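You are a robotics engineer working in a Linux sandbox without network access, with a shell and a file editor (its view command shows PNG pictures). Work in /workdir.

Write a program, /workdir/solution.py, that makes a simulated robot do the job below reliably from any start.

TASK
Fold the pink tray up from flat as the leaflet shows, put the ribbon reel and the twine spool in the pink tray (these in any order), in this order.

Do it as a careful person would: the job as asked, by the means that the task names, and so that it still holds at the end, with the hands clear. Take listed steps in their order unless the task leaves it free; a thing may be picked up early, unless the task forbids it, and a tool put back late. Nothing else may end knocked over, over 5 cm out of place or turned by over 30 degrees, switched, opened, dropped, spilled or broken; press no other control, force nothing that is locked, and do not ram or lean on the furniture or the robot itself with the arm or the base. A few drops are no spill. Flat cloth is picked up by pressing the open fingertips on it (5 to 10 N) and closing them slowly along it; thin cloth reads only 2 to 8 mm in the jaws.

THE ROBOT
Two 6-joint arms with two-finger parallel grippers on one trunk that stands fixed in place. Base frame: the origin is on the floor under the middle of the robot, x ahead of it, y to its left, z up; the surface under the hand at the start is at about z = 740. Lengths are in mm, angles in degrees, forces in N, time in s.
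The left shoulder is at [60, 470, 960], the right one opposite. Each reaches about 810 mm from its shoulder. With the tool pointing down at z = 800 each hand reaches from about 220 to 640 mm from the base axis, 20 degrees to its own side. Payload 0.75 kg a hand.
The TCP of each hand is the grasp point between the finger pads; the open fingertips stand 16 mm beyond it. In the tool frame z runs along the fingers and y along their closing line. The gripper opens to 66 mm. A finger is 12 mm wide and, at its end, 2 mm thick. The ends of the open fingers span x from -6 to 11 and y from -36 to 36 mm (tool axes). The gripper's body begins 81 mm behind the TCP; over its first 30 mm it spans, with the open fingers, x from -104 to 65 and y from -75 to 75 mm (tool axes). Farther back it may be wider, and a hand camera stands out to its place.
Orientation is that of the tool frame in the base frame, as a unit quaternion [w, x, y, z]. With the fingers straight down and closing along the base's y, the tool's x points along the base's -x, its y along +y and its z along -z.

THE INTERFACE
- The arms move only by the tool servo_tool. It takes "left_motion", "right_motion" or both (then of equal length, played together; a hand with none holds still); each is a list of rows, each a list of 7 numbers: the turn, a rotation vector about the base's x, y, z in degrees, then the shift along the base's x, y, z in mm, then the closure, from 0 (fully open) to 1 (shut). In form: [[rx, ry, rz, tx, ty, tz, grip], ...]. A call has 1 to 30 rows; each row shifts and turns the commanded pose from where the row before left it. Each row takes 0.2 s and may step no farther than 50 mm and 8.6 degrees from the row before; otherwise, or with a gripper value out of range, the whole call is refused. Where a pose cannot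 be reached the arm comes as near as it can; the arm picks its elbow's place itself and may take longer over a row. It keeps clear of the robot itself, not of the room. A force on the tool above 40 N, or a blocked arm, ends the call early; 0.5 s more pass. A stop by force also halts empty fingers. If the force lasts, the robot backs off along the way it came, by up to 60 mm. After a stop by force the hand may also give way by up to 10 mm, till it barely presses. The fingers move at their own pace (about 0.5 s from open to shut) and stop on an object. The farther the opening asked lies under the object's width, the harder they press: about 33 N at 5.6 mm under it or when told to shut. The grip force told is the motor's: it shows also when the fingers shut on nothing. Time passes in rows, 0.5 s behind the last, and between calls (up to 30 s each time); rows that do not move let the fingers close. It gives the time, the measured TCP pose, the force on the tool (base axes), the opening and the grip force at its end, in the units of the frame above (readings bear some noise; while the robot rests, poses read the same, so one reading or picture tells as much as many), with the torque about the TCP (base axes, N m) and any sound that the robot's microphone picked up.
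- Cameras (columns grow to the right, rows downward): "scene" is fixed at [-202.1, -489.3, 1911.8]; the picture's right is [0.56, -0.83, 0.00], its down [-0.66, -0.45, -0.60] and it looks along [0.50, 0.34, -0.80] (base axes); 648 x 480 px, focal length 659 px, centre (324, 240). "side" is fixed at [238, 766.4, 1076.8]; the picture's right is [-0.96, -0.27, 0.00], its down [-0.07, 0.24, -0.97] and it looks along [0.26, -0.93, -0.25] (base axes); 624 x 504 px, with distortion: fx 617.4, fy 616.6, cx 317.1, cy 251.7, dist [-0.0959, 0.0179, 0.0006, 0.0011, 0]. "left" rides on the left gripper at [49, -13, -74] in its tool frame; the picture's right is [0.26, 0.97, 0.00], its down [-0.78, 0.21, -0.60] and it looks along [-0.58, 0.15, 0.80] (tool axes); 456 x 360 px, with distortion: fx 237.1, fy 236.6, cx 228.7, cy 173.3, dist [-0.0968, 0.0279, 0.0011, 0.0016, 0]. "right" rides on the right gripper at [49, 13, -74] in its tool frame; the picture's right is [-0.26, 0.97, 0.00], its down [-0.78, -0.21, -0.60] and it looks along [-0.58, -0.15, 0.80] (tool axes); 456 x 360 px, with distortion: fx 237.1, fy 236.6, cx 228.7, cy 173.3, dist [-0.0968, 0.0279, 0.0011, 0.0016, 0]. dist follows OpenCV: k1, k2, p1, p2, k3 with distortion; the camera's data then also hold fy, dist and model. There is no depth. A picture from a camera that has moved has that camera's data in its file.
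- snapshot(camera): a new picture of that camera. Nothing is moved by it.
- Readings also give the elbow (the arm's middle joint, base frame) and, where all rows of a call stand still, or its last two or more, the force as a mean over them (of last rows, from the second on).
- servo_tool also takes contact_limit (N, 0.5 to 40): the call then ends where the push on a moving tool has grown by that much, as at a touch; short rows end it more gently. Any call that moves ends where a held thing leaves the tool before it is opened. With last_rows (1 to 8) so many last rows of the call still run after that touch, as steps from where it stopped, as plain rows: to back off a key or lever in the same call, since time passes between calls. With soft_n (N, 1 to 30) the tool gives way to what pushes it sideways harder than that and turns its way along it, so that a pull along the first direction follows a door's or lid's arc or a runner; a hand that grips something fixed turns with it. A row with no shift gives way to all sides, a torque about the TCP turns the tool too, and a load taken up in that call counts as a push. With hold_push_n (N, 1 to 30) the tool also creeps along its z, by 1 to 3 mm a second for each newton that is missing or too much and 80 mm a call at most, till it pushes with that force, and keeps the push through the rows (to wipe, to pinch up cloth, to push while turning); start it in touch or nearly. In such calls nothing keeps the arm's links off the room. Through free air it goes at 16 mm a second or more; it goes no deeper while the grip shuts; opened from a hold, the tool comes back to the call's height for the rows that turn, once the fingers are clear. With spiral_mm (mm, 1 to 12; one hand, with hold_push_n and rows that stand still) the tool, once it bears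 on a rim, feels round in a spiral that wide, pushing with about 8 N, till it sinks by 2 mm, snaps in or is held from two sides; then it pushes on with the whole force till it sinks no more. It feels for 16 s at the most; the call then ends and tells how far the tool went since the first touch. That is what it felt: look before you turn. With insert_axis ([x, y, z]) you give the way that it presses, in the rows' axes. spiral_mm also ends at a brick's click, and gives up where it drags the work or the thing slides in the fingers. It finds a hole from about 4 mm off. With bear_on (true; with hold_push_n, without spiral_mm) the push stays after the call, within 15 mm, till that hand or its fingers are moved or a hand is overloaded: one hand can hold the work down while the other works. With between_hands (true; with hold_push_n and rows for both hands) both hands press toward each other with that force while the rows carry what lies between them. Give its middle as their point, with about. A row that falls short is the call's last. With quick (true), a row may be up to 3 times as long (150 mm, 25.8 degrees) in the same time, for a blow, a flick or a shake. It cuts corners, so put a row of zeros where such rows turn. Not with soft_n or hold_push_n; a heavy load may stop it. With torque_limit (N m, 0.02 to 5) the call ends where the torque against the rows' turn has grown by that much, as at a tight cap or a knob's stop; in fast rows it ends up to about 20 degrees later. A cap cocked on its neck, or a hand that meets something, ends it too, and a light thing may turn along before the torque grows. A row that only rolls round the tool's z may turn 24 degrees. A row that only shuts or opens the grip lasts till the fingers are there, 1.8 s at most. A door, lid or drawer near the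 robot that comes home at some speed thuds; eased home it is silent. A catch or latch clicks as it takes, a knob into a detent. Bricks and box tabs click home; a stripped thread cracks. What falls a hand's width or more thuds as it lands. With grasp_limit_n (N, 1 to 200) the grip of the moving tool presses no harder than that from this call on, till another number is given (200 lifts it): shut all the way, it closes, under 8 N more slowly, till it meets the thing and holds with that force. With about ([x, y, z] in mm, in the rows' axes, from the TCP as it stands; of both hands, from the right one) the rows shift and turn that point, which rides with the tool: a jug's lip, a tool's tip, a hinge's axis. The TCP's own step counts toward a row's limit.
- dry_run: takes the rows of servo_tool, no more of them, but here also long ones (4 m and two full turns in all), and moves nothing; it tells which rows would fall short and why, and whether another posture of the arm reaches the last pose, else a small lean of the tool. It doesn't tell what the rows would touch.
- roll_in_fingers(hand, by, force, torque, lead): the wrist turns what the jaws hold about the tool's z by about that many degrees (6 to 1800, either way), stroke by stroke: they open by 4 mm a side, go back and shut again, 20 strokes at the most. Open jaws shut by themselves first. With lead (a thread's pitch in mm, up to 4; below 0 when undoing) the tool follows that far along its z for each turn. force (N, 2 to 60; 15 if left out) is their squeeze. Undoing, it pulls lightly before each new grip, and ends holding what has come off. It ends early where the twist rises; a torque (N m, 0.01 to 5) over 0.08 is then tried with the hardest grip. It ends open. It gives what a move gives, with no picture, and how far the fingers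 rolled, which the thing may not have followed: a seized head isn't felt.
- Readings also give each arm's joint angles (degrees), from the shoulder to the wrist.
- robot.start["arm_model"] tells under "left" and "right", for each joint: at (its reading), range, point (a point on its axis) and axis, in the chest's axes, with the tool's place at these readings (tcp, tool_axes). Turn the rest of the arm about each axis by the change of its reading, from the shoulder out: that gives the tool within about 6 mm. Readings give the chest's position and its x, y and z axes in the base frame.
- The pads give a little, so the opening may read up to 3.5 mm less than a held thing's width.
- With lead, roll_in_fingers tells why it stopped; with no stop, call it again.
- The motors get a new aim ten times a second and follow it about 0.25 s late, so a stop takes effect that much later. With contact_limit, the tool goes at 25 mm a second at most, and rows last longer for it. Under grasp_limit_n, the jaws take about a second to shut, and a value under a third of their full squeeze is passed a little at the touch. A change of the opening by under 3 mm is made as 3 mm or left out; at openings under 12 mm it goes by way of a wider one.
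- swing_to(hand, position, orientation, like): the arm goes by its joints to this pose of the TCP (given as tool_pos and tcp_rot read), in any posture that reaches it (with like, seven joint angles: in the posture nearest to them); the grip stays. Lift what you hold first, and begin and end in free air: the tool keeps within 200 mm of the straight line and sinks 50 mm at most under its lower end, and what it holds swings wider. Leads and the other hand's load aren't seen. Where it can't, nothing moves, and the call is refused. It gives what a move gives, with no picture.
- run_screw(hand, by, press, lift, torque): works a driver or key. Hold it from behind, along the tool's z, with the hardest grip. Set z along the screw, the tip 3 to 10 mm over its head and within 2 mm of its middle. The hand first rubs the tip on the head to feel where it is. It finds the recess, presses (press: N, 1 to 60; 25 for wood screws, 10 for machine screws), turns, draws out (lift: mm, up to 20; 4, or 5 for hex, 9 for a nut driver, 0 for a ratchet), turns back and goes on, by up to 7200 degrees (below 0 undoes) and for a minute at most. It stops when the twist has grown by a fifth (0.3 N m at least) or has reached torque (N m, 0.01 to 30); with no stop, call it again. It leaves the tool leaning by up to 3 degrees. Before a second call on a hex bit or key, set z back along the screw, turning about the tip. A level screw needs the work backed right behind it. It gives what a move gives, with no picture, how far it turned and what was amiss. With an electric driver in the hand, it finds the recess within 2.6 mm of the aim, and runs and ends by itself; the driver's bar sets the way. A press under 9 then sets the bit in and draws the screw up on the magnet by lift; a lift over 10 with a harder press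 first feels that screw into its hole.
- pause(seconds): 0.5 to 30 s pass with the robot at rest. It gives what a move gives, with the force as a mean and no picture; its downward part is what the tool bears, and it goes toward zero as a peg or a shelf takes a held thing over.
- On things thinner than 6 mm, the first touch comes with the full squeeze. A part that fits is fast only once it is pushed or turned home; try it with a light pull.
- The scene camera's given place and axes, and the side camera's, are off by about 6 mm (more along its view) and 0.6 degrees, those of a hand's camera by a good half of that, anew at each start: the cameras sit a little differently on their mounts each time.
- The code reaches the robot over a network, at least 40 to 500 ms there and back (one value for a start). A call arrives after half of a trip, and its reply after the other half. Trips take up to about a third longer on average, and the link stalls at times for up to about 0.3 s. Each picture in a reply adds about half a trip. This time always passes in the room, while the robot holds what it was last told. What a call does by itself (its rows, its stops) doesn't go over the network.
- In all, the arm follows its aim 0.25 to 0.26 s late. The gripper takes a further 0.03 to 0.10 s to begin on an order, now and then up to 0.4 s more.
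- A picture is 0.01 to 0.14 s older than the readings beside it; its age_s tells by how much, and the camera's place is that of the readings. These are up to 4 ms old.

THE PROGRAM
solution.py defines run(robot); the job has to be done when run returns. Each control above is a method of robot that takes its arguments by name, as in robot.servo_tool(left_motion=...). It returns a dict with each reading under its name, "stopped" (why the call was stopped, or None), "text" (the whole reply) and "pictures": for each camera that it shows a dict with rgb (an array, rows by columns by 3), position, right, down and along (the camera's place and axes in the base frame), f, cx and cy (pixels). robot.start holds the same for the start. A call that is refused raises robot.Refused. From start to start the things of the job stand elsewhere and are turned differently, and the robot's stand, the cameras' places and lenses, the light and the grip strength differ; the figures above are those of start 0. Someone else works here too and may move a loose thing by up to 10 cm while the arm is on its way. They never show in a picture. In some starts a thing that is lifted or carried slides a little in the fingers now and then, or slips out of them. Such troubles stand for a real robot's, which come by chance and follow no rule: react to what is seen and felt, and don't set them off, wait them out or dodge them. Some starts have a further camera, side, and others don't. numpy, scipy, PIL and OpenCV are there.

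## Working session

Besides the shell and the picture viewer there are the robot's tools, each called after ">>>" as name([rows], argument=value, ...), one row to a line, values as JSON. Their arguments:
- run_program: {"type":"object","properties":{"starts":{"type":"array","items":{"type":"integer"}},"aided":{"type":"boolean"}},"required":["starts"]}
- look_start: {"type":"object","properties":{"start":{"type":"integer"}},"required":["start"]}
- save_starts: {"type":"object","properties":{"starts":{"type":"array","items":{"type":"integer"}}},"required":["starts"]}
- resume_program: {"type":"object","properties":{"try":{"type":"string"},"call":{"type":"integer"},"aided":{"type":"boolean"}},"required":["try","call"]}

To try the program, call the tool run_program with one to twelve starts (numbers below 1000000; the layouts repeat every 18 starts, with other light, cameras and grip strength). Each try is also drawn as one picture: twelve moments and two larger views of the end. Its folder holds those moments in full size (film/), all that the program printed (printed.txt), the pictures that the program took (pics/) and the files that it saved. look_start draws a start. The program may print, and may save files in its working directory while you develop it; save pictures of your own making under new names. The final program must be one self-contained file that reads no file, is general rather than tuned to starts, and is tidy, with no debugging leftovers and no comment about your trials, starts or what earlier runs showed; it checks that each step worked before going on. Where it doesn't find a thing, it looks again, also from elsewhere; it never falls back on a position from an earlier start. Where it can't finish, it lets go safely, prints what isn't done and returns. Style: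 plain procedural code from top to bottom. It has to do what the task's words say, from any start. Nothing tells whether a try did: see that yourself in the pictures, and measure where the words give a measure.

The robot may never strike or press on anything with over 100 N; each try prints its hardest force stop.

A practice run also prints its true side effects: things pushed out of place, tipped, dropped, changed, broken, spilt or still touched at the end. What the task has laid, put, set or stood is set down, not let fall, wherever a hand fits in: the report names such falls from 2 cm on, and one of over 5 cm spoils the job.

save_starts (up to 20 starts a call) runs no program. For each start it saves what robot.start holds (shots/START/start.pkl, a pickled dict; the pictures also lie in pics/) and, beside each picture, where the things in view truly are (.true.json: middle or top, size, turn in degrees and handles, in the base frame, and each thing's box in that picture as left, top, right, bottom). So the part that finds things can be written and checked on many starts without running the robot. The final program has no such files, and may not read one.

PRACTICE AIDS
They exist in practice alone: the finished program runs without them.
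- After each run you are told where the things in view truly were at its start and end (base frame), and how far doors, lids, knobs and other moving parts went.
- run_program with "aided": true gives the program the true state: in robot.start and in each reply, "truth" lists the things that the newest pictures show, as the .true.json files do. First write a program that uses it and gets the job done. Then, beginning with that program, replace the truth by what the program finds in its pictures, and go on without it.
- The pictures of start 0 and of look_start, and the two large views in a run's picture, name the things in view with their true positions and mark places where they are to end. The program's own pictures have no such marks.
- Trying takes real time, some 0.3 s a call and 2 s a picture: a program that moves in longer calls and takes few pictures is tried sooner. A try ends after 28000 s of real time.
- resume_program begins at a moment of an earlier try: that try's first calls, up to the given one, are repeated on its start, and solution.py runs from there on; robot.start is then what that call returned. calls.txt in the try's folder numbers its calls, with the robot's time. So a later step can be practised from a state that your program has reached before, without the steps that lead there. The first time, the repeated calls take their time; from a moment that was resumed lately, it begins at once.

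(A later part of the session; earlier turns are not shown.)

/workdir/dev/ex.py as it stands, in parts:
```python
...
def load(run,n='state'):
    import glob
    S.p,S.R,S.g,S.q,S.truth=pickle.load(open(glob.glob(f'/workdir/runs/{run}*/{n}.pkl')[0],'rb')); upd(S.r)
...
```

```bash
cd /workdir; cat dev/p/c_calib.py dev/p/e_things.py dev/p/f_run.py
```

```text
# ---------------------------------------------------------------- calibrating the arms on the flat blank

# Looks for calibrating: the fingertips' place (v, u, z) and the hand's aim.
FIRST_LOOKS = [((-20, 120, 260), (180, 10, 0)), ((0, 190, 200), (90, 0, 10)), ((-50, 130, 140), (130, -15, 0)),
               ((0, 130, 130), (180, 0, 20))]
CLOSE_LOOKS = [((0, 170, 130), (90, 0, 15)), ((60, 130, 80), (90, 15, 0)), ((-60, 130, 80), (90, -15, 0)),
               ((-20, 190, 55), (90, 0, 25)), ((-60, 140, 60), (150, -8, 5)), ((-40, 180, 60), (180, 0, 20)),
               ((-40, 120, 90), (180, -10, -15)), ((0, 110, 100), (225, 0, 5)), ((0, 90, 110), (270, 0, 15))]
LOOSE = dict(zip(POSE, (20, 20, 20, 6, 6, 6)))


def sight_blank(view):
    """Where the flat blank seems to lie in a view, with the covariance of that; None if it isn't made out."""
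    fits = [fit_tray(view, world.tray, LOOSE, (20, 12, 6, 4, 3))]
    if fits[0][2] < 0.7:
        fits.append(fit_tray(view, search_tray(view, world.tray), LOOSE, (30, 20, 12, 6, 4, 3)))
    tray, covariance, match = max(fits, key=lambda fit: fit[2])
    if match < 0.6:
        return None
    weight = np.linalg.inv(np.linalg.cholesky(covariance + np.diag([1, 1, 1, 0.3, 0.3, 0.3]) ** 2))
    return SimpleNamespace(hand=view.hand, joints=view.joints, camera=view.camera, pose=pose_of(tray), weight=weight)


def corner_pixels(view, errors):
    """Where the two open fingertips' corners show in a view, given the errors of the camera's mount."""
    into_camera = np.linalg.inv(camera_mount(view.hand, errors))
    return pixels(view, np.array([[*FINGER_CORNER * [1, side, 1], 1] for side in (1, -1)]) @ into_camera[:3].T)


def sight_fingertips(view):
    """Note the fingertips' corners in the brightest of all the hand's views so far: only the fingers stay dark."""
    arm = world.arms[view.hand]
    corners = []
    for side, expected in zip((1, -1), corner_pixels(view, np.zeros(12))):
        column, line = expected.round().astype(int) - 28
        patch = cv2.resize(arm.brightest[line:line + 56, column:column + 56], None, fx=4, fy=4, interpolation=cv2.INTER_CUBIC)
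        dark, bright = np.percentile(patch, [3, 60])
        lines, columns = np.nonzero(patch < (dark + bright) / 2)
        apex = np.argmin(0.55 * side * columns + 0.83 * lines)
        corners.append([column + (columns[apex] - 1.5) / 4, line + (lines[apex] - 1.5) / 4])
    arm.fingertips = SimpleNamespace(hand=view.hand, lens=view.lens, corners=np.array(corners))


def adjust(series):
    """Find the arms' errors and the blank's places that explain all sightings best.
    The blank lay still during each series. Gives the worst misfit in the last one."""
    spread = np.tile([4] * 6 + [4] * 3 + [0.4] * 3, 2)

    def misfit(values):
        errors = dict(zip(HANDS, values[:24].reshape(2, 12)))
        parts = [values[:24] / spread]
        for hand in HANDS:
            tips = world.arms[hand].fingertips
            if tips:
                parts.append((corner_pixels(tips, errors[hand]) - tips.corners).ravel() / 0.7)
        for sightings, (x, y, yaw) in zip(series, values[24:].reshape(-1, 3)):
            for seen in sightings:
                camera = camera_pose(seen.hand, seen.joints, errors[seen.hand])
                pose = pose_vector(seen.camera @ np.linalg.inv(camera) @ pose_matrix([x, y, TABLE, 0, 0, yaw]))
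                parts.append(seen.weight @ (pose - seen.pose))
        return np.concatenate(parts)

    start = np.concatenate([world.arms[hand].errors for hand in HANDS] + [sightings[-1].pose[[0, 1, 5]] for sightings in series])
    result = least_squares(misfit, start, loss='soft_l1', f_scale=2, max_nfev=20)
    for hand, errors in zip(HANDS, result.x[:24].reshape(2, 12)):
        world.arms[hand].errors = errors
    world.tray.update(zip(('x', 'y', 'yaw'), result.x[-3:]))
    return abs(result.fun[-6 * len(series[-1]):]).max()


def above(hand, x, y, z):
    """A point over the table, given in the base frame's x and y, in a hand's own tray axes."""
    origin, axes = own_axes(hand)
    return axes.T @ (np.array([x, y, TABLE + z]) - origin)


def square_aim(hand, camera, lean_v=0, lean_u=0):
    """Like aim, but reckoned from the robot's axes, however the tray lies."""
    back = turn([0, 0, -SIDE[hand] * world.tray['yaw']])
    return tuple(back @ direction for direction in aim(camera, lean_v, lean_u))


def park(hand):
    swing(hand, above(hand, 390, SIDE[hand] * 340, 240), square_aim(hand, 180, 5, 0))


def calibrate(looks):
    """Look at the flat blank with each hand from several sides, adding a series of sightings."""
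    for _ in range(3):
        sightings = []
        for hand in HANDS:
            set_gap(hand, FULL_GAP)
            side = SIDE[hand]
            middle = max(side * world.tray['y'], -30)
            for (v, u, z), leans in looks:
                swing(hand, above(hand, 385 + v, side * (middle + u), z), square_aim(hand, *leans))
                view = take_view(hand)
                sight_fingertips(view)
                seen = sight_blank(view)
                if seen:
                    sightings.append(seen)
                    worst = adjust(world.series + [sightings])
            park(hand)
        if all(sum(seen.hand == hand for seen in sightings) >= len(looks) / 2 for hand in HANDS) and worst < 10:
            world.series.append(sightings)
            return
    raise Trouble('the flat blank was not made out')


# ---------------------------------------------------------------- the reel and the spool

# What a thing shows from above: how high, out to which radius, and in what colour (red and blue against green).
LABEL = SimpleNamespace(height=20, radius=23, rim=28, red=(0.6, 3), blue=(-0.3, 0.6))
FLANGE = SimpleNamespace(height=30, radius=20, rim=25, red=(0.02, 0.4), blue=(-0.7, -0.16))
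TWINE = SimpleNamespace(height=30, radius=12, rim=29, red=(-1.5, -0.2), blue=(-1.5, -0.16))

# The things, standing or fallen over, and the end of the tray that each goes to.
REEL = SimpleNamespace(name='ribbon reel', faces=[LABEL], end='left')
SPOOL = SimpleNamespace(name='twine spool', faces=[FLANGE, TWINE], end='right')

# Looks for a thing: the fingertips' x, their y toward the hand's own side, and the hand's aim.
SEARCH_LOOKS = [((390, 340), (180, 5, 0)), ((440, 300), (250, 0, 0)), ((380, 440), (130, 0, 0)), ((330, 180), (220, 0, 0)),
                ((430, 90), (140, -10, 10))]


def spot_thing(view, thing, floor=0):
    """The place at which a view shows a thing from above, with table or tray around it; None if it doesn't."""
    reach = int(min(1.2 * (view.camera[2, 3] - TABLE), 300))
    corner = np.maximum(view.camera[:2, 3] - reach, (240, -np.inf))
    radius = np.hypot(*np.mgrid[-36:37, -36:37])
    for face in thing.faces:
        coloured = ((view.red > face.red[0]) & (view.red < face.red[1])
                    & (view.blue > face.blue[0]) & (view.blue < face.blue[1]))
        seen, found, ground = (from_above(view, image * (1 - view.hidden), corner, 1, 2 * reach, floor + face.height)
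                               for image in (1, coloured, ~coloured & (view.blue > -0.13)))
        disc, rim = (ring / ring.sum() for ring in ((radius > 7) & (radius <= face.radius), abs(radius - face.rim) < 5))
        score = cv2.filter2D(found, -1, disc) / np.maximum(cv2.filter2D(seen, -1, disc), 0.7) - cv2.filter2D(found, -1, rim)
        _, best, _, spot = cv2.minMaxLoc(score * (cv2.filter2D(ground, -1, rim) > 0.45))
        if best > 0.72:
            return corner + spot
    return None


def find_thing(thing):
    """Look for a thing with either hand, from place after place."""
    for hand in (thing.end, OTHER[thing.end]):
        set_gap(hand, FULL_GAP)
        for (x, y), leans in SEARCH_LOOKS:
            swing(hand, above(hand, x, SIDE[hand] * y, 230), square_aim(hand, *leans))
            place = spot_thing(take_view(hand), thing)
            if place is not None:
                park(hand)
                return place
        park(hand)
    raise Trouble(f'the {thing.name} was not found')


def in_tray(place):
    v, u, _ = above('left', *place, 0)
    return abs(v) < WALL_HINGE and abs(u) < EAR_HINGE


def leaning(camera, lean):
    """The aim of a hand that leans toward its camera."""
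    return aim(camera, *np.degrees(np.arctan(np.tan(np.radians(lean)) * np.array([cos(camera), sin(camera)]))))


def grip_aims(hand, place):
    """The hand's aims for taking a thing at that place and for setting it down level in the tray: straight down, with
    the jaws along the nearest wall, or leaning back toward the shoulder where the thing is far out."""
    v, u, _ = above(hand, *place, 0)
    back = above(hand, *SHOULDER[hand][:2], 0) - (v, u, 0)
    lean = np.degrees(np.arcsin(np.clip((np.linalg.norm(back) - 570) / 216, 0, 0.5)))
    if lean == 0:
        return (aim(180 if abs(u) < 125 else 265),) * 2
    return leaning(np.degrees(np.arctan2(back[1], back[0])), lean), leaning(90, lean)


def holds(hand):
    """Whether a hand has the reel or the spool in its fingers."""
    return world.arms[hand].gap == 0 and world.reply[hand + '_finger_gap'] > 24


def take_thing(hand, thing, place):
    """Come down over a thing, looking again on the way, and grip it."""
    set_gap(hand, FULL_GAP)
    swing(hand, above(hand, *place, 170), grip_aims(hand, place)[0])
    steer(hand, 2)
    for height in (100, 58, 58, 58):
        move(hand, [{'at': above(hand, *place, height), 'aim': grip_aims(hand, place)[0]}], 20)
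        expected, place = place, spot_thing(take_view(hand), thing)
        if place is None:
            raise Trouble(f'the {thing.name} is no longer there')
        if height < 100 and np.linalg.norm(place - expected) < 5:
            break
    else:
        raise Trouble(f'the {thing.name} does not stay put')
    move(hand, [{'at': above(hand, *place, 3), 'aim': grip_aims(hand, place)[0]}], 10)
    set_gap(hand, 0, grasp_limit_n=12)
    move(hand, [{}] * 2)
    if not holds(hand):
        raise Trouble(f'the {thing.name} is not in the fingers')
    return place


def set_down(hand, thing, at, directions):
    """Lift a held thing over the tray's walls, carry it there, lower it till it stands, and let go."""
    rise = max(TABLE + 105 - world.arms[hand].place[2], 0)
    move(hand, [{'by': (0, 0, rise), 'push': NO_PUSH}, {'at': at + (0, 0, 85), 'aim': directions}, {'at': at + (0, 0, 15)}], 20)
    if not holds(hand):
        raise Trouble(f'the {thing.name} slipped out of the fingers')
    move(hand, [{'at': at}, {'push': (0, 0, -2)}], 4)
    set_gap(hand, min(world.reply[hand + '_finger_gap'] + 15, FULL_GAP), grasp_limit_n=200)
    move(hand, [{'push': NO_PUSH}, {'by': (0, 0, 110)}], 20)


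def is_put(thing):
    """Whether a thing is seen to stand in the tray. Notes where it does."""
    hand = thing.end
    for at, leans in (((0, 40, 120), (265, 0, 0)), ((0, -20, 150), (90, 0, 10))):
        set_gap(hand, FULL_GAP)
        swing(hand, at, aim(*leans))
        place = spot_thing(take_view(hand), thing, 2 * HALF_CARD)
        if place is not None:
            break
    park(hand)
    world.put[thing.name] = place if place is not None and in_tray(place) else None
    return world.put[thing.name] is not None


def free_spot(hand, thing):
    """A spot on the tray's floor, toward the thing's own end if nothing stands in the way there."""
    spots = [np.array([0, SIDE[hand] * SIDE[thing.end] * u, 5]) for u in (42, -42, 56, -56)]
    taken = [above(hand, *place, 5) for place in world.put.values() if place is not None]
    return max(spots, key=lambda spot: min([62] + [np.linalg.norm(spot - other) for other in taken]))


def put_thing(thing):
    """Find a thing and set it down on the tray's floor. Where it can't get there, it goes back to where it stood."""
    look(thing.end, FROM_END)
    if is_put(thing):
        return
    place = find_thing(thing)
    if not in_tray(place):
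        hand = 'left' if place[1] > 0 else 'right'
        place = take_thing(hand, thing, place)
        try:
            look(OTHER[hand], FROM_END)
            park(OTHER[hand])
            set_down(hand, thing, free_spot(hand, thing), grip_aims(hand, place)[1])
        except Trouble:
            if holds(hand):
                anchor(hand)
                set_down(hand, thing, above(hand, *place, 3), grip_aims(hand, place)[0])
            raise
        park(hand)
    if not is_put(thing):
        raise Trouble(f'the {thing.name} is not seen in the tray')


# ---------------------------------------------------------------- the job

def begin(robot):
    world.robot, world.reply = robot, robot.start
    world.tray = {**dict(zip(POSE, (400, 0, TABLE, 0, 0, 0))), **dict.fromkeys(HINGES, 0)}
    for hand in HANDS:
        joints = read_joints(hand)
        place, rotation = forward(hand, joints)[:2]
        world.arms[hand] = SimpleNamespace(errors=np.zeros(12), joints=joints, place=place, rotation=rotation, push=np.zeros(3),
                                           sent=(place, rotation), gap=FULL_GAP, tip_x=4, finger=0, balance=None,
                                           brightest=0, fingertips=None)


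def withdraw():
    """Take both hands up and aside from wherever a step broke off, the one that holds the tray down last."""
    for hand in sorted(HANDS, key=lambda hand: -world.arms[hand].push[2]):
        arm = world.arms[hand]
        place, rotation = forward(hand, read_joints(hand))[:2]
        gap = world.reply[hand + '_finger_gap']
        carrying = holds(hand)
        if not carrying:
            arm.gap = min(gap + 15, FULL_GAP) if gap > 3 else 0
        grip = 1 - arm.gap / FULL_GAP
        rise = unit([0, 0, 1] - rotation[:, 2]) * max(TABLE + 170 - place[2], 0) / 12
        rows = [[0] * 6 + [grip]] * 3 + [[0, 0, 0, *rise.tolist(), grip]] * 12
        world.reply = world.robot.servo_tool(**{hand + '_motion': rows}, grasp_limit_n=12 if carrying else 200)
    for hand in HANDS:
        park(hand)


def attempt(title, step, *arguments):
    """Do a step; where it goes wrong, draw back and do it anew. Gives whether it was done."""
    world.clicks = 0
    for _ in range(4):
        try:
            step(*arguments)
            return True
        except Trouble as trouble:
            print(f'Trying to {title}: {trouble}')
        try:
            withdraw()
        except (Trouble, world.robot.Refused) as trouble:
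            print(f'Drawing back: {trouble}')
    return False


def find_blank():
    """Find the blank, bring it near, and calibrate both arms on it."""
    for hand in HANDS:
        park(hand)
    calibrate(FIRST_LOOKS)
    drag_tray(*WALL_PLACES[FAR])
    bring_tray(*WALL_PLACES[FAR], 8)
    park('right')
    calibrate(CLOSE_LOOKS)


def run(robot):
    begin(robot)
    steps = [('find the blank', find_blank),
             ('fold the far wall', fold_wall, FAR), ('fold the near wall', fold_wall, NEAR),
             ('fold the right ears', fold_ears, 'right'), ('fold the left ears', fold_ears, 'left'),
             ('fold the left end', fold_end, 'left'), ('fold the right end', fold_end, 'right'),
             ('put the ribbon reel in the tray', put_thing, REEL), ('put the twine spool in the tray', put_thing, SPOOL),
             ('see the ribbon reel still in the tray', put_thing, REEL)]
    while steps and attempt(*steps[0]):
        steps.pop(0)
    if steps:
        print('Not done: ' + '; '.join(title for title, *_ in steps))
    else:
        print('The tray is folded, and the ribbon reel and the twine spool stand in it.')
```

```bash
cd /workdir; ls -d runs/067*; for s in 206 200 14; do echo == $s; grep -n -v "^  heard.*thud" runs/067_start$s/log.txt | sed -n '1,200p' | cut -c1-200 | tail -n 60; done
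```

```text
runs/067_start1
runs/067_start14
runs/067_start17
runs/067_start199
runs/067_start200
runs/067_start201
runs/067_start206
runs/067_start207
runs/067_start213
runs/067_start4
== 206
24: look v46 t517 q1.06 x=351/350 y=-10/-14 yaw=0/-1 wf=81/81 efL=88/91 wn=86/86 enL=86/89 | efR=89 enR=87
25:MARK fold_the_left_ears t524.4 real474
26: look v47 t526 q1.06 x=350/350 y=-10/-14 yaw=-0/-1 oL=2/0 tL=-0/-0 iL=0/0 | efL=91 enL=89 wf=81 wn=86 efR=89 enR=87
27: look v48 t534 q1.08 x=349/350 y=-11/-14 yaw=-0/-1 | efL=91 enL=89 wf=81 wn=86 efR=89 enR=87
28: look v49 t546 q1.04 x=350/350 y=-11/-14 yaw=-0/-1 wf=82/81 wn=85/86 | efL=91 enL=89 efR=89 enR=87
29: look v50 t569 q1.06 x=350/350 y=-9/-14 yaw=-0/-1 wf=91/91 wn=90/90 | efL=91 enL=89 efR=89 enR=87
30: look v51 t572 q1.07 x=349/350 y=-10/-14 yaw=-0/-1 oL=-0/0 tL=-1/-0 iL=0/0 | efL=91 enL=89 wf=91 wn=90 efR=89 enR=87
31: look v52 t595 q1.07 x=348/349 y=-12/-15 yaw=-0/0 oL=10/9 tL=-7/-0 iL=6/0 | efL=91 enL=89 wf=91 wn=90 efR=89 enR=87
32:  STOP stopped in row 1 (left hand): the held thing left the tool; the commanded pose is now the measured one
33:  STOP stopped in row 1 (left hand): the held thing left the tool; the commanded pose is now the measured one
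34:  heard click, click
35: latch_end t646 x=350 y=-14 yaw=-1 efL=90 iL=99 tL=80 oL=90 enL=90 wf=91 wn=90 efR=89 enR=87 |l [-12 69 82] e[-1 1 -0] F[1 1 -5] g38
36: look v53 t656 q1.08 x=350/350 y=-8/-14 yaw=-0/-1 oL=91/90 tL=54/80 iL=90/99 | efL=90 enL=90 wf=91 wn=90 efR=89 enR=87
37: press_end t669 x=350 y=-14 yaw=-1 efL=90 iL=89 tL=91 oL=90 enL=90 wf=91 wn=90 efR=89 enR=87 |l [-1 101 110] e[-1 -2 -1] F[-1 0 -3] g0
38:MARK fold_the_left_end t672.2 real661
39: look v54 t676 q1.06 x=351/350 y=-10/-14 yaw=-0/-1 oR=4/0 tR=-0/0 iR=0/-0 | efL=90 iL=89 tL=91 oL=90 enL=90 wf=91 wn=90 efR=89 enR=87
40: look v55 t681 q1.07 x=351/350 y=-11/-14 yaw=-0/-1 | efL=90 iL=89 tL=91 oL=90 enL=90 wf=91 wn=90 efR=89 enR=87
41: look v56 t692 q1.06 x=351/350 y=-10/-14 yaw=-0/-1 wf=91/91 wn=89/90 | efL=90 iL=89 tL=91 oL=90 enL=90 efR=89 enR=87
42: look v57 t694 q1.08 x=349/350 y=-10/-14 yaw=0/-1 oR=0/0 tR=-1/0 iR=0/-0 | efL=90 iL=89 tL=91 oL=90 enL=90 wf=91 wn=90 efR=89 enR=87
43: look v58 t718 q1.07 x=350/350 y=-8/-13 yaw=-0/-1 oR=10/10 tR=-2/-0 iR=0/0 | efL=90 iL=89 tL=91 oL=90 enL=90 wf=91 wn=90 efR=89 enR=87
44:  STOP stopped in row 1 (right hand): the held thing left the tool; the commanded pose is now the measured one
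45:  STOP stopped in row 1 (right hand): the held thing left the tool; the commanded pose is now the measured one
46:  heard click, click
47: latch_end t763 x=350 y=-14 efL=90 iL=89 tL=91 oL=90 enL=90 wf=91 wn=90 efR=90 oR=90 enR=90 tR=80 iR=99 |r [-12 70 81] e[-0 1 -1] F[0 1 -4] g38
48: look v59 t773 q1.07 x=350/350 y=-2/-14 yaw=0/0 oR=79/90 tR=86/80 iR=85/99 | efL=90 iL=89 tL=91 oL=90 enL=90 wf=91 wn=90 efR=90 enR=90
49:Trying to fold the right end: the end sprang open
50: trouble t777 x=350 y=-14 efL=90 iL=89 tL=91 oL=90 enL=90 wf=91 wn=90 efR=90 oR=90 enR=90 tR=80 iR=99
51: withdrawn t788 x=350 y=-14 efL=90 iL=89 tL=91 oL=90 enL=90 wf=91 wn=90 efR=90 oR=90 enR=90 tR=80 iR=99
52: look v60 t789 q1.07 x=350/350 y=2/-14 yaw=0/0 oR=76/90 tR=60/80 iR=42/99 | efL=90 iL=89 tL=91 oL=90 enL=90 wf=91 wn=90 efR=90 enR=90
53: look v61 t794 q1.07 x=349/350 y=-11/-14 yaw=0/0 | efL=90 iL=89 tL=91 oL=90 enL=90 wf=91 wn=90 efR=90 oR=90 enR=90 tR=80 iR=99
54: look v62 t805 q1.06 x=348/351 y=-11/-14 yaw=0/0 wf=89/91 wn=91/90 | efL=90 iL=89 tL=91 oL=90 enL=90 efR=90 oR=90 enR=90 tR=80 iR=99
55: look v63 t807 q1.07 x=351/350 y=-10/-14 yaw=0/0 oR=89/90 tR=55/80 iR=55/99 | efL=90 iL=89 tL=91 oL=90 enL=90 wf=91 wn=90 efR=90 enR=90
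56: latch_end t847 x=350 y=-19 efL=90 iL=89 tL=91 oL=90 enL=90 wf=91 wn=90 efR=90 oR=90 enR=90 tR=82 iR=97 |r [-11 68 82] e[0 -1 -0] F[0 -0 -4] g38
57: look v64 t857 q1.06 x=350/350 y=-13/-19 yaw=0/0 oR=86/90 tR=79/82 iR=79/97 | efL=90 iL=89 tL=91 oL=90 enL=90 wf=91 wn=90 efR=90 enR=90
58: press_end t870 x=350 y=-20 efL=90 iL=89 tL=91 oL=90 enL=90 wf=91 wn=90 efR=90 oR=90 enR=90 tR=94 iR=86 |r [-1 102 111] e[-1 -1 -0] F[0 -1 -4] g0
59:Trying to fold the right end: the tabs did not click
60: trouble t872 x=350 y=-20 efL=90 iL=89 tL=91 oL=90 enL=90 wf=91 wn=90 efR=90 oR=90 enR=90 tR=94 iR=86
61: withdrawn t883 x=350 y=-20 efL=90 iL=89 tL=91 oL=90 enL=90 wf=91 wn=90 efR=90 oR=90 enR=90 tR=94 iR=86
62: look v65 t886 q1.07 x=349/350 y=-17/-20 yaw=0/0 oR=91/90 tR=42/94 iR=77/86 | efL=90 iL=89 tL=91 oL=90 enL=90 wf=91 wn=90 efR=90 enR=90
63: look v66 t891 q1.06 x=351/350 y=-16/-20 yaw=-0/0 | efL=90 iL=89 tL=91 oL=90 enL=90 wf=91 wn=90 efR=90 oR=90 enR=90 tR=94 iR=86
64: look v67 t901 q1.06 x=352/350 y=-15/-19 yaw=0/0 wf=92/91 wn=87/90 | efL=90 iL=89 tL=91 oL=90 enL=90 efR=90 oR=90 enR=90 tR=94 iR=86
65: latch_end t941 x=348 y=-23 efL=90 iL=89 tL=91 oL=90 enL=90 wf=90 wn=90 efR=90 oR=90 enR=90 tR=88 iR=91 |r [-13 68 83] e[-1 -1 1] F[-0 1 -4] g38
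66: look v68 t951 q1.06 x=349/349 y=-11/-24 yaw=-0/-1 oR=79/90 tR=63/88 iR=63/91 | efL=90 iL=89 tL=91 oL=90 enL=90 wf=90 wn=90 efR=90 enR=90
67:Trying to fold the right end: the end sprang open
68: trouble t955 x=349 y=-24 yaw=-1 efL=90 iL=89 tL=91 oL=90 enL=90 wf=90 wn=90 efR=90 oR=90 enR=90 tR=88 iR=91
69: withdrawn t966 x=349 y=-24 yaw=-1 efL=90 iL=89 tL=91 oL=90 enL=90 wf=90 wn=90 efR=90 oR=90 enR=90 tR=88 iR=91
70: look v69 t968 q1.07 x=348/349 y=-12/-24 yaw=-0/-1 oR=81/90 tR=47/88 iR=47/91 | efL=90 iL=89 tL=91 oL=90 enL=90 wf=90 wn=90 efR=90 enR=90
71: look v70 t973 q1.07 x=347/349 y=-21/-24 yaw=-0/-1 | efL=90 iL=89 tL=91 oL=90 enL=90 wf=90 wn=90 efR=90 oR=90 enR=90 tR=88 iR=91
72: look v71 t983 q1.06 x=347/349 y=-21/-24 yaw=-0/-1 wf=89/90 wn=91/90 | efL=90 iL=89 tL=91 oL=90 enL=90 efR=90 oR=90 enR=90 tR=88 iR=91
73: look v72 t985 q1.07 x=348/349 y=-19/-24 yaw=-0/-1 oR=89/90 tR=55/88 iR=50/91 | efL=90 iL=89 tL=91 oL=90 enL=90 wf=90 wn=90 efR=90 enR=90
74: latch_end t1024 x=347 y=-29 yaw=-1 efL=90 iL=89 tL=91 oL=90 enL=90 wf=90 wn=90 efR=90 oR=90 enR=90 tR=86 iR=93 |r [-13 68 83] e[-1 -1 1] F[-0 0 -4] g38
75: look v73 t1034 q1.07 x=346/348 y=-15/-29 yaw=-1/-1 oR=78/90 tR=48/86 iR=47/93 | efL=90 iL=89 tL=91 oL=90 enL=90 wf=90 wn=90 efR=90 enR=90
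76:Trying to fold the right end: the end sprang open
77: trouble t1038 x=348 y=-29 yaw=-1 efL=90 iL=89 tL=91 oL=90 enL=90 wf=90 wn=90 efR=90 oR=90 enR=90 tR=86 iR=93
78: withdrawn t1049 x=348 y=-29 yaw=-1 efL=90 iL=89 tL=91 oL=90 enL=90 wf=90 wn=90 efR=90 oR=90 enR=90 tR=86 iR=93
79:MARK fold_the_right_end t1049.0 real1062
80:Not done: fold the right end; put the ribbon reel in the tray; put the twine spool in the tray; see the ribbon reel still in the tray
81:END t1049 x=348 y=-29 yaw=-1 efL=90 iL=89 tL=91 oL=90 enL=90 wf=90 wn=90 efR=90 oR=90 enR=90 tR=86 iR=93
82:.
83:
== 200
57: look v63 t820 q1.03 x=350/347 y=-11/-19 yaw=-0/-1 oR=82/90 tR=113/81 iR=86/98 | efR=90 enR=90 wf=91 wn=91 enL=90 oL=90 tL=90 iL=89 efL=90
58: look v64 t825 q1.07 x=349/347 y=-17/-19 yaw=-0/-1 | oR=90 tR=81 efR=90 iR=98 enR=90 wf=91 wn=91 enL=90 oL=90 tL=90 iL=89 efL=90
59: look v65 t835 q1.07 x=349/347 y=-17/-19 yaw=-0/-1 wf=90/91 wn=91/91 | oR=90 tR=81 efR=90 iR=98 enR=90 enL=90 oL=90 tL=90 iL=89 efL=90
60: latch_end t875 x=345 y=-24 yaw=-1 oR=90 tR=83 efR=90 iR=96 enR=90 wf=90 wn=91 enL=90 oL=90 tL=90 iL=89 efL=90 |r [-10 68 82] e[2 -0 -0] F[0 0 -4] g38
61: look v66 t884 q1.08 x=348/346 y=-24/-24 yaw=-1/-1 oR=90/90 tR=92/83 iR=90/96 | efR=90 enR=90 wf=90 wn=90 enL=90 oL=90 tL=90 iL=89 efL=90
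62: press_end t897 x=346 y=-24 yaw=-1 oR=90 tR=90 efR=90 iR=89 enR=90 wf=90 wn=90 enL=90 oL=90 tL=90 iL=89 efL=90 |r [-0 102 111] e[-0 -1 0] F[-0 0 -5] g0
63:MARK fold_the_right_end t899.8 real930
64: look v67 t904 q1.07 x=348/346 y=-19/-24 yaw=-0/-1 | oR=90 tR=90 efR=90 iR=89 enR=90 wf=90 wn=90 enL=90 oL=90 tL=90 iL=89 efL=90
65: spot v68 t907 ribbo None ([393.0, 383.0, 750.0], 0)
66: spot v69 t910 ribbo None ([393.0, 383.0, 750.0], 0)
67: spot v70 t913 ribbo [393. 387.] ([393.0, 383.0, 750.0], 0)
68: spot v71 t917 ribbo [392. 387.] ([393.0, 383.0, 750.0], 0)
69: spot v72 t919 ribbo [393. 386.] ([393.0, 383.0, 750.0], 0)
70: took t923 x=346 y=-24 yaw=-1 oR=90 tR=90 efR=90 iR=89 enR=90 wf=90 wn=90 enL=90 oL=90 tL=90 iL=89 efL=90 |l [42 406 2] e[0 -0 -1] F[2 -0 -0] g51
71: look v73 t925 q1.07 x=348/346 y=-22/-24 yaw=-0/-1 | oR=90 tR=90 efR=90 iR=89 enR=90 wf=90 wn=90 enL=90 oL=90 tL=90 iL=89 efL=90
73:Trying to put the ribbon reel in the tray: forced drop at 0,200
74: trouble t937 x=346 y=-24 yaw=-1 oR=90 tR=90 efR=90 iR=89 enR=90 wf=90 wn=90 enL=90 oL=90 tL=90 iL=89 efL=90
75: withdrawn t947 x=346 y=-24 yaw=-1 oR=90 tR=90 efR=90 iR=89 enR=90 wf=90 wn=90 enL=90 oL=90 tL=90 iL=89 efL=90
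76: look v74 t950 q1.08 x=348/346 y=-20/-24 yaw=-0/-1 | oR=90 tR=90 efR=90 iR=89 enR=90 wf=90 wn=90 enL=90 oL=90 tL=90 iL=89 efL=90
77: spot v75 t954 ribbo [349. 177.] ([348.0, 174.0, 750.0], 0)
78: spot v76 t957 ribbo None ([348.0, 174.0, 750.0], 0)
79: spot v77 t959 ribbo None ([348.0, 174.0, 750.0], 0)
80: spot v78 t961 ribbo None ([348.0, 174.0, 750.0], 0)
81: spot v79 t964 ribbo [349. 177.] ([348.0, 174.0, 750.0], 0)
82: spot v80 t970 ribbo [349. 178.] ([348.0, 174.0, 750.0], 0)
83: spot v81 t971 ribbo [349. 178.] ([348.0, 174.0, 750.0], 0)
84: took t975 x=346 y=-24 yaw=-1 oR=90 tR=90 efR=90 iR=89 enR=90 wf=90 wn=90 enL=90 oL=90 tL=90 iL=89 efL=90 |l [-3 199 2] e[-2 2 -1] F[-4 4 0] g51
85: look v82 t976 q1.06 x=349/346 y=-22/-24 yaw=-0/-1 | oR=90 tR=90 efR=90 iR=89 enR=90 wf=90 wn=90 enL=90 oL=90 tL=90 iL=89 efL=90
86: spot v83 t993 ribbo [349.  19.] ([346.0, 15.0, 753.0], 0)
87:MARK put_the_ribbon_reel_in_the_tray t995.7 real987
88: look v84 t997 q1.05 x=348/346 y=-22/-24 yaw=-0/-1 | oR=90 tR=90 efR=90 iR=89 enR=90 wf=90 wn=90 enL=90 oL=90 tL=90 iL=89 efL=90
89: spot v85 t1001 twine [ 382. -245.] ([383.0, -289.0, 755.0], 0)
90: spot v86 t1004 twine [ 387. -287.] ([383.0, -289.0, 755.0], 0)
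91: spot v87 t1008 twine [ 388. -285.] ([383.0, -289.0, 755.0], 0)
92: spot v88 t1010 twine [ 388. -284.] ([383.0, -289.0, 755.0], 0)
93: took t1014 x=346 y=-24 yaw=-1 oR=90 tR=90 efR=90 iR=89 enR=90 wf=90 wn=90 enL=90 oL=90 tL=90 iL=89 efL=90 |r [42 262 2] e[0 0 -1] F[3 -1 0] g39
94: look v89 t1016 q1.07 x=349/346 y=-20/-24 yaw=-0/-1 | oR=90 tR=90 efR=90 iR=89 enR=90 wf=90 wn=90 enL=90 oL=90 tL=90 iL=89 efL=90
95:Trying to put the twine spool in the tray: forced drop at 0,112
96: trouble t1027 x=346 y=-24 yaw=-1 oR=90 tR=90 efR=90 iR=89 enR=90 wf=90 wn=90 enL=90 oL=90 tL=90 iL=89 efL=90
97: withdrawn t1037 x=346 y=-24 yaw=-1 oR=90 tR=90 efR=90 iR=89 enR=90 wf=90 wn=90 enL=90 oL=90 tL=90 iL=89 efL=90
98: look v90 t1040 q1.05 x=348/346 y=-22/-24 yaw=-0/-1 | oR=90 tR=90 efR=90 iR=89 enR=90 wf=90 wn=90 enL=90 oL=90 tL=90 iL=89 efL=90
99: spot v91 t1044 twine None ([343.0, -210.0, 755.0], 180)
100: spot v92 t1047 twine None ([343.0, -210.0, 755.0], 180)
101: spot v93 t1049 twine None ([343.0, -210.0, 755.0], 180)
102: spot v94 t1051 twine None ([343.0, -210.0, 755.0], 180)
103: spot v95 t1054 twine None ([343.0, -210.0, 755.0], 180)
104: spot v96 t1057 twine [ 346. -206.] ([343.0, -210.0, 755.0], 180)
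105: spot v97 t1062 twine [ 347. -207.] ([343.0, -210.0, 755.0], 180)
106: spot v98 t1064 twine [ 348. -206.] ([343.0, -210.0, 755.0], 180)
107: took t1068 x=346 y=-24 yaw=-1 oR=90 tR=90 efR=90 iR=89 enR=90 wf=90 wn=90 enL=90 oL=90 tL=90 iL=89 efL=90 |r [1 184 2] e[0 1 -1] F[1 1 -0] g39
108: look v99 t1069 q1.06 x=348/346 y=-20/-24 yaw=-0/-1 | oR=90 tR=90 efR=90 iR=89 enR=90 wf=90 wn=90 enL=90 oL=90 tL=90 iL=89 efL=90
109: spot v100 t1086 twine [348. -63.] ([345.0, -66.0, 758.0], 180)
110:MARK put_the_twine_spool_in_the_tray t1088.1 real1041
111: look v101 t1090 q1.03 x=347/346 y=-19/-24 yaw=-0/-1 | oR=90 tR=90 efR=90 iR=89 enR=90 wf=90 wn=90 enL=90 oL=90 tL=90 iL=89 efL=90
112: spot v102 t1093 ribbo [348.  19.] ([346.0, 15.0, 753.0], 0)
113:MARK see_the_ribbon_reel_still_in_the_tray t1095.6 real1045
114:The tray is folded, and the ribbon reel and the twine spool stand in it.
115:END t1096 x=346 y=-24 yaw=-1 oR=90 tR=90 efR=90 iR=89 enR=90 wf=90 wn=90 enL=90 oL=90 tL=90 iL=89 efL=90
116:.
117:
== 14
71: spot v72 t982 ribbo [379. 324.] ([376.0, 326.0, 750.0], 0)
72: spot v73 t984 ribbo [379. 325.] ([376.0, 326.0, 750.0], 0)
73: took t988 x=350 y=-21 oR=90 tR=90 oL=90 iR=90 tL=90 iL=90 enR=90 efR=90 efL=90 enL=90 wf=90 wn=90 |l [24 347 2] e[-1 -0 -1] F[-2 1 1] g51
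74: look v74 t990 q1.07 x=349/350 y=-24/-21 yaw=-1/0 | oR=90 tR=90 oL=90 iR=90 tL=90 iL=90 enR=90 efR=90 efL=90 enL=90 wf=90 wn=90
75:Trying to put the ribbon reel in the tray: forced drop at 0,112
76: trouble t1003 x=350 y=-21 oR=90 tR=90 oL=90 iR=90 tL=90 iL=90 enR=90 efR=90 efL=90 enL=90 wf=90 wn=90
77: withdrawn t1013 x=350 y=-21 oR=90 tR=90 oL=90 iR=90 tL=90 iL=90 enR=90 efR=90 efL=90 enL=90 wf=90 wn=90
78: look v75 t1016 q1.07 x=349/350 y=-21/-21 yaw=-1/0 | oR=90 tR=90 oL=90 iR=90 tL=90 iL=90 enR=90 efR=90 efL=90 enL=90 wf=90 wn=90
79: spot v76 t1020 ribbo None ([349.0, 91.0, 835.0], 0)
80: spot v77 t1023 ribbo None ([349.0, 91.0, 835.0], 0)
81: spot v78 t1026 ribbo None ([349.0, 91.0, 835.0], 0)
82: spot v79 t1028 ribbo None ([349.0, 91.0, 835.0], 0)
83: spot v80 t1031 ribbo None ([349.0, 91.0, 835.0], 0)
84: spot v81 t1033 ribbo None ([349.0, 91.0, 835.0], 0)
85: spot v82 t1036 ribbo None ([349.0, 91.0, 835.0], 0)
86: spot v83 t1038 ribbo None ([349.0, 91.0, 835.0], 0)
87: spot v84 t1040 ribbo None ([349.0, 91.0, 835.0], 0)
88: spot v85 t1043 ribbo None ([349.0, 91.0, 835.0], 0)
89: spot v86 t1046 ribbo None ([349.0, 91.0, 835.0], 0)
90: spot v87 t1048 ribbo None ([349.0, 91.0, 835.0], 0)
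91:Trying to put the ribbon reel in the tray: the ribbon reel was not found
92: trouble t1050 x=350 y=-21 oR=90 tR=90 oL=90 iR=90 tL=90 iL=90 enR=90 efR=90 efL=90 enL=90 wf=90 wn=90
93: withdrawn t1058 x=350 y=-21 oR=90 tR=90 oL=90 iR=90 tL=90 iL=90 enR=90 efR=90 efL=90 enL=90 wf=90 wn=90
94: look v88 t1060 q1.07 x=349/350 y=-21/-21 yaw=-1/0 | oR=90 tR=90 oL=90 iR=90 tL=90 iL=90 enR=90 efR=90 efL=90 enL=90 wf=90 wn=90
95: spot v89 t1064 ribbo None ([349.0, 91.0, 835.0], 0)
96: spot v90 t1067 ribbo None ([349.0, 91.0, 835.0], 0)
97: spot v91 t1070 ribbo None ([349.0, 91.0, 835.0], 0)
98: spot v92 t1072 ribbo None ([349.0, 91.0, 835.0], 0)
99: spot v93 t1075 ribbo None ([349.0, 91.0, 835.0], 0)
100: spot v94 t1077 ribbo None ([349.0, 91.0, 835.0], 0)
101: spot v95 t1080 ribbo None ([349.0, 91.0, 835.0], 0)
102: spot v96 t1082 ribbo None ([349.0, 91.0, 835.0], 0)
103: spot v97 t1084 ribbo None ([349.0, 91.0, 835.0], 0)
104: spot v98 t1087 ribbo None ([349.0, 91.0, 835.0], 0)
105: spot v99 t1090 ribbo None ([349.0, 91.0, 835.0], 0)
106: spot v100 t1092 ribbo None ([349.0, 91.0, 835.0], 0)
107:Trying to put the ribbon reel in the tray: the ribbon reel was not found
108: trouble t1093 x=350 y=-21 oR=90 tR=90 oL=90 iR=90 tL=90 iL=90 enR=90 efR=90 efL=90 enL=90 wf=90 wn=90
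109: withdrawn t1102 x=350 y=-21 oR=90 tR=90 oL=90 iR=90 tL=90 iL=90 enR=90 efR=90 efL=90 enL=90 wf=90 wn=90
110: look v101 t1104 q1.07 x=349/350 y=-22/-21 yaw=-1/0 | oR=90 tR=90 oL=90 iR=90 tL=90 iL=90 enR=90 efR=90 efL=90 enL=90 wf=90 wn=90
111: spot v102 t1108 ribbo None ([349.0, 91.0, 835.0], 0)
112: spot v103 t1111 ribbo None ([349.0, 91.0, 835.0], 0)
113: spot v104 t1114 ribbo None ([349.0, 91.0, 835.0], 0)
114: spot v105 t1116 ribbo None ([349.0, 91.0, 835.0], 0)
115: spot v106 t1119 ribbo None ([349.0, 91.0, 835.0], 0)
116: spot v107 t1121 ribbo None ([349.0, 91.0, 835.0], 0)
117: spot v108 t1124 ribbo None ([349.0, 91.0, 835.0], 0)
118: spot v109 t1126 ribbo None ([349.0, 91.0, 835.0], 0)
119: spot v110 t1128 ribbo None ([349.0, 91.0, 835.0], 0)
120: spot v111 t1131 ribbo None ([349.0, 91.0, 835.0], 0)
121: spot v112 t1134 ribbo None ([349.0, 91.0, 835.0], 0)
122: spot v113 t1136 ribbo None ([349.0, 91.0, 835.0], 0)
123:Trying to put the ribbon reel in the tray: the ribbon reel was not found
124: trouble t1138 x=350 y=-21 oR=90 tR=90 oL=90 iR=90 tL=90 iL=90 enR=90 efR=90 efL=90 enL=90 wf=90 wn=90
125: withdrawn t1147 x=350 y=-21 oR=90 tR=90 oL=90 iR=90 tL=90 iL=90 enR=90 efR=90 efL=90 enL=90 wf=90 wn=90
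126:MARK put_the_ribbon_reel_in_the_tray t1146.7 real1108
127:Not done: put the ribbon reel in the tray; put the twine spool in the tray; see the ribbon reel still in the tray
128:END t1147 x=350 y=-21 oR=90 tR=90 oL=90 iR=90 tL=90 iL=90 enR=90 efR=90 efL=90 enL=90 wf=90 wn=90
129:.
130:
```

```bash
cd /workdir; grep -n "def end_stands" -A10 dev/sol066.py; grep -n "^FROM\|^OVER\|^HIGH" dev/sol066.py; grep -h " o[LR]=[0-9-]*/" runs/06[0-9]_start*/log.txt | sed 's/|.*//' | awk '{for(i=1;i<=NF;i++) if($i ~ /^o[LR]=/){split(substr($i,4),a,"/"); if(a[2]>25) print $3,$4,$6,$i,$(i+1),$(i+2)}}' | sort -k4 | column -c 220; cat dev/replay.py; cat /tmp/e9.py
```

```text
974:def end_stands(hand):
975-    """Whether an end is seen to stand by itself, which it does only with its inner wall down."""
976-    look(hand, FROM_END, flap_shapes(hand))
977-    stand_off(hand)
978-    if flap(hand)[0] > 82:
979-        world.tray.update({(part, hand): 90 for part in ('outer', 'top', 'inner')})
980-    return flap(hand)[0] > 82
981-
982-
983-def fold_end(hand):
984-    """Roll an end flap over the ears and lock its tabs in the floor."""
630:FROM_END = ((0, 160, 140), (90, 0, -10))
631:FROM_FRONT = ((-40, 180, 90), (180, 0, 10))
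"""Rebuild the views of a finished try from its pics, and calibrate on them as the program did."""
import sys,glob,json,pickle,os,cv2,numpy as np
sys.path.insert(0,'/workdir/dev')
import main as M
from types import SimpleNamespace as NS
np.set_printoptions(precision=2,suppress=True,linewidth=200)
def shots(run):
    out=[]
    for f in sorted(glob.glob(f'/workdir/runs/{run}/pics/*.json')):
        n,h=os.path.basename(f)[:-5].split('_')[:2]
        if int(n) and h in M.HANDS: out.append((int(n),h,f))
    return sorted(out)
class Fake:
    def snapshot(s,camera): return {'pictures':{camera:s.shot}}
def view(h,f):
    d=json.load(open(f)); d['rgb']=cv2.imread(f[:-5]+'.png')[...,::-1]
    C=M.transform(np.array([d['right'],d['down'],d['along']]).T,d['position']); U,_,V=np.linalg.svd(C[:3,:3]); C[:3,:3]=U@V
    T=C@np.linalg.inv(M.camera_mount(h,np.zeros(12))); U,_,V=np.linalg.svd(T[:3,:3]); q=M.inverse(h,T[:3,3],U@V)
    M.world.robot.shot=d; M.world.reply={h+'_joint angles':np.insert(q,2,0)}
    return M.take_view(h)
def setup(run):
    rb=Fake(); rb.start={h+'_joint angles':[30,20,0,80,0,90,0] for h in M.HANDS}; M.begin(rb); M.world.series=[]
    cache=f'/workdir/dev/cache/{run}.pkl'; S=shots(run)
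    if os.path.exists(cache):
        for h,v in pickle.load(open(cache,'rb')).items(): vars(M.world.arms[h]).update(v)
        M.world.series=[0,0]
        return S
    hs=''.join(h[0] for _,h,_ in S); j=hs.index('l'*9+'r'*9)
    for part in (S[:8],S[j:j+18]):
        sg=[]
        if part is not S[:8] and M.world.series: M.world.tray.update(x=335,y=-20,yaw=0)
        for n,h,f in part:
            v=view(h,f); M.sight_fingertips(v); s=M.sight_blank(v)
            if s: sg.append(s); M.adjust(M.world.series+[sg])
        M.world.series.append(sg)
    os.makedirs('/workdir/dev/cache',exist_ok=True)
    pickle.dump({h:{k:getattr(a,k) for k in ('errors','balance','brightest')} for h,a in M.world.arms.items()},open(cache,'wb'))
    return S
def get(S,n): return view(*[s[1:] for s in S if s[0]==n][0])
def draw(v,tray,img=None):
    im=np.ascontiguousarray(np.clip(v.rgb if img is None else img,0,255).astype(np.uint8))
    for p,fr in zip(M.PANELS,M.facing_panels(v,tray)):
        cv2.polylines(im,[(M.pixels(v,p.outline@fr[:,:2].T+fr[:,2])*8).round().astype(np.int32)],True,(0,255,255) if p.name[0]=='ear' else (0,255,0),1,shift=3)
    return im
def short(n): return n if isinstance(n,str) else ''.join({1:'f',-1:'n'}.get(p) or (p[0].upper() if p in M.HANDS else p[0]) for p in n)
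def show(t): return ' '.join(f'{short(n)}={t[n]:.0f}' for n in t if abs(t[n])>.6 and n!='z')
if __name__=='__main__':
    setup(sys.argv[1]); print(sys.argv[1],*[a.errors for a in M.world.arms.values()])
import sys; sys.path.insert(0,'/workdir/dev')
from replay import *
run=sys.argv[1]; S=setup(run); L=pickle.load(open(f'dev/cache/{run}_looks.pkl','rb')); qs=[]; bad=''
for l in L:
    if not l['ok'] or l['tries']>1: continue
    if l['by']=='fold_wall': l['choices']=M.wall_shapes(list(l['choices'][0][0])[0][1],*M.HANDS)
    elif l['by']!='fold_ears': continue
    h=l['hand']; M.world.arms[h].errors=l['errors']; M.world.tray=l['prior']; v=get(S,l['n']); tr,q=M.measure(v,l['prior'],l['choices'])
    if q<.99: tr,q=max((tr,q),M.measure(v,M.search_tray(v,l['prior']),l['choices']),key=lambda f:f[1])
    qs.append(q); d={k:(tr[k],l['got'][k]) for k in tr if not(l['by']=='fold_wall' and k[-1]=='left') and abs(tr[k]-l['got'][k])>(2 if k in('x','y','yaw') else 12 if k[0]=='ear' else 5)}
    if d or q<.98: bad+=f" [{l['n']} {l['by'][:9]} q{q:.2f} "+' '.join(f'{short(k)}={a:.0f}/{b:.0f}' for k,(a,b) in d.items())+']'
print(run[-3:],np.percentile(qs,[0,10,50]),bad)bash: column: command not found
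```

```bash
cd /workdir; cat > /tmp/vs.py <<'E'
import sys,pickle,numpy as np,cv2
sys.path.insert(0,'/workdir/dev'); import main
ims=[]
for a in sys.argv[2:]:
    r,n=a.split(':'); d=pickle.load(open(f'/workdir/runs/{r}/v{int(n):03d}.pkl','rb')); im=np.asarray(d['pic']['rgb']).astype(np.uint8).copy()
    cv2.putText(im,a,(4,14),0,.5,(255,255,0),1); ims.append(im)
c=int(sys.argv[1])
while len(ims)%c: ims.append(ims[0]*0)
cv2.imwrite('/tmp/a.png',np.vstack([np.hstack(ims[i:i+c]) for i in range(0,len(ims),c)])[...,::-1])
E
for s in 213 201 14 17 1; do echo == $s; grep -A4 "forced drop" runs/067_start$s/log.txt | cut -c1-110| head -6; done; python3 /tmp/vs.py 3 067_start206:59 067_start206:53 067_start206:63 067_start14:75 067_start14:76 067_start14:77; ls runs/067_start14 | head -30
```

```text
== 213
Trying to put the ribbon reel in the tray: forced drop at 66,60
 trouble t866 x=354 y=-13 enL=90 iL=89 tL=90 oL=90 efL=90 wn=91 wf=90 enR=90 oR=90 iR=87 tR=92 efR=90
 withdrawn t877 x=354 y=-13 enL=90 iL=89 tL=90 oL=90 efL=90 wn=91 wf=90 enR=90 oR=90 iR=87 tR=92 efR=90
 look v67 t880 q1.03 x=351/354 y=-10/-13 yaw=-0/0 | enL=90 iL=89 tL=90 oL=90 efL=90 wn=91 wf=90 enR=90 oR=90 i
 spot v68 t884 ribbo None ([373.0, 43.0, 753.0], 180)
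== 201
Trying to put the ribbon reel in the tray: forced drop at 55,70
 trouble t968 x=357 y=-13 yaw=-1 tL=90 oL=90 iL=89 enL=90 efL=90 enR=90 wn=89 wf=90 oR=90 tR=90 iR=89 efR=90
 withdrawn t979 x=357 y=-13 yaw=-1 tL=90 oL=90 iL=89 enL=90 efL=90 enR=90 wn=89 wf=90 oR=90 tR=90 iR=89 efR=90
 look v69 t982 q1.01 x=356/357 y=-11/-13 yaw=-0/-1 | tL=90 oL=90 iL=89 enL=90 efL=90 enR=90 wn=89 wf=90 oR=90 
 spot v70 t986 ribbo None ([366.0, 51.0, 753.0], 180)
== 14
Trying to put the ribbon reel in the tray: forced drop at 0,112
 trouble t1003 x=350 y=-21 oR=90 tR=90 oL=90 iR=90 tL=90 iL=90 enR=90 efR=90 efL=90 enL=90 wf=90 wn=90
 withdrawn t1013 x=350 y=-21 oR=90 tR=90 oL=90 iR=90 tL=90 iL=90 enR=90 efR=90 efL=90 enL=90 wf=90 wn=90
 look v75 t1016 q1.07 x=349/350 y=-21/-21 yaw=-1/0 | oR=90 tR=90 oL=90 iR=90 tL=90 iL=90 enR=90 efR=90 efL=90 
 spot v76 t1020 ribbo None ([349.0, 91.0, 835.0], 0)
== 17
Trying to put the ribbon reel in the tray: forced drop at 0,100
 trouble t962 x=349 y=-4 yaw=1 iR=90 tR=90 oL=90 oR=90 tL=90 enL=90 enR=90 iL=90 efL=90 efR=90 wn=89 wf=91
 withdrawn t974 x=349 y=-4 yaw=1 iR=90 tR=90 oL=90 oR=90 tL=90 enL=90 enR=90 iL=90 efL=90 efR=90 wn=89 wf=91
 look v69 t977 q1.04 x=352/349 y=-7/-4 yaw=0/1 | iR=90 tR=90 oL=90 oR=90 tL=90 enL=90 enR=90 iL=90 efL=90 efR=
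 spot v70 t982 ribbo None ([348.0, 50.0, 753.0], 180)
== 1
Trying to put the ribbon reel in the tray: forced drop at 55,70
 trouble t797 x=354 y=-14 yaw=-1 enL=90 tL=90 iL=90 oL=90 wn=89 enR=90 iR=89 tR=90 oR=90 efR=90 efL=90 wf=91
 withdrawn t807 x=354 y=-14 yaw=-1 enL=90 tL=90 iL=90 oL=90 wn=89 enR=90 iR=89 tR=90 oR=90 efR=90 efL=90 wf=91
 look v69 t810 q1.01 x=353/354 y=-11/-14 yaw=-0/-1 | enL=90 tL=90 iL=90 oL=90 wn=89 enR=90 iR=89 tR=90 oR=90 e
 spot v70 t813 ribbo None ([410.0, 54.0, 838.0], 0)
calls.txt
film
film.png
log.txt
pics
printed.txt
replies.pkl
solution.py
states.pkl
v001.pkl
v002.pkl
v003.pkl
v004.pkl
v005.pkl
v006.pkl
v007.pkl
v008.pkl
v009.pkl
v010.pkl
v011.pkl
v012.pkl
v013.pkl
v014.pkl
v015.pkl
v016.pkl
v017.pkl
v018.pkl
v019.pkl
v020.pkl
v021.pkl
```

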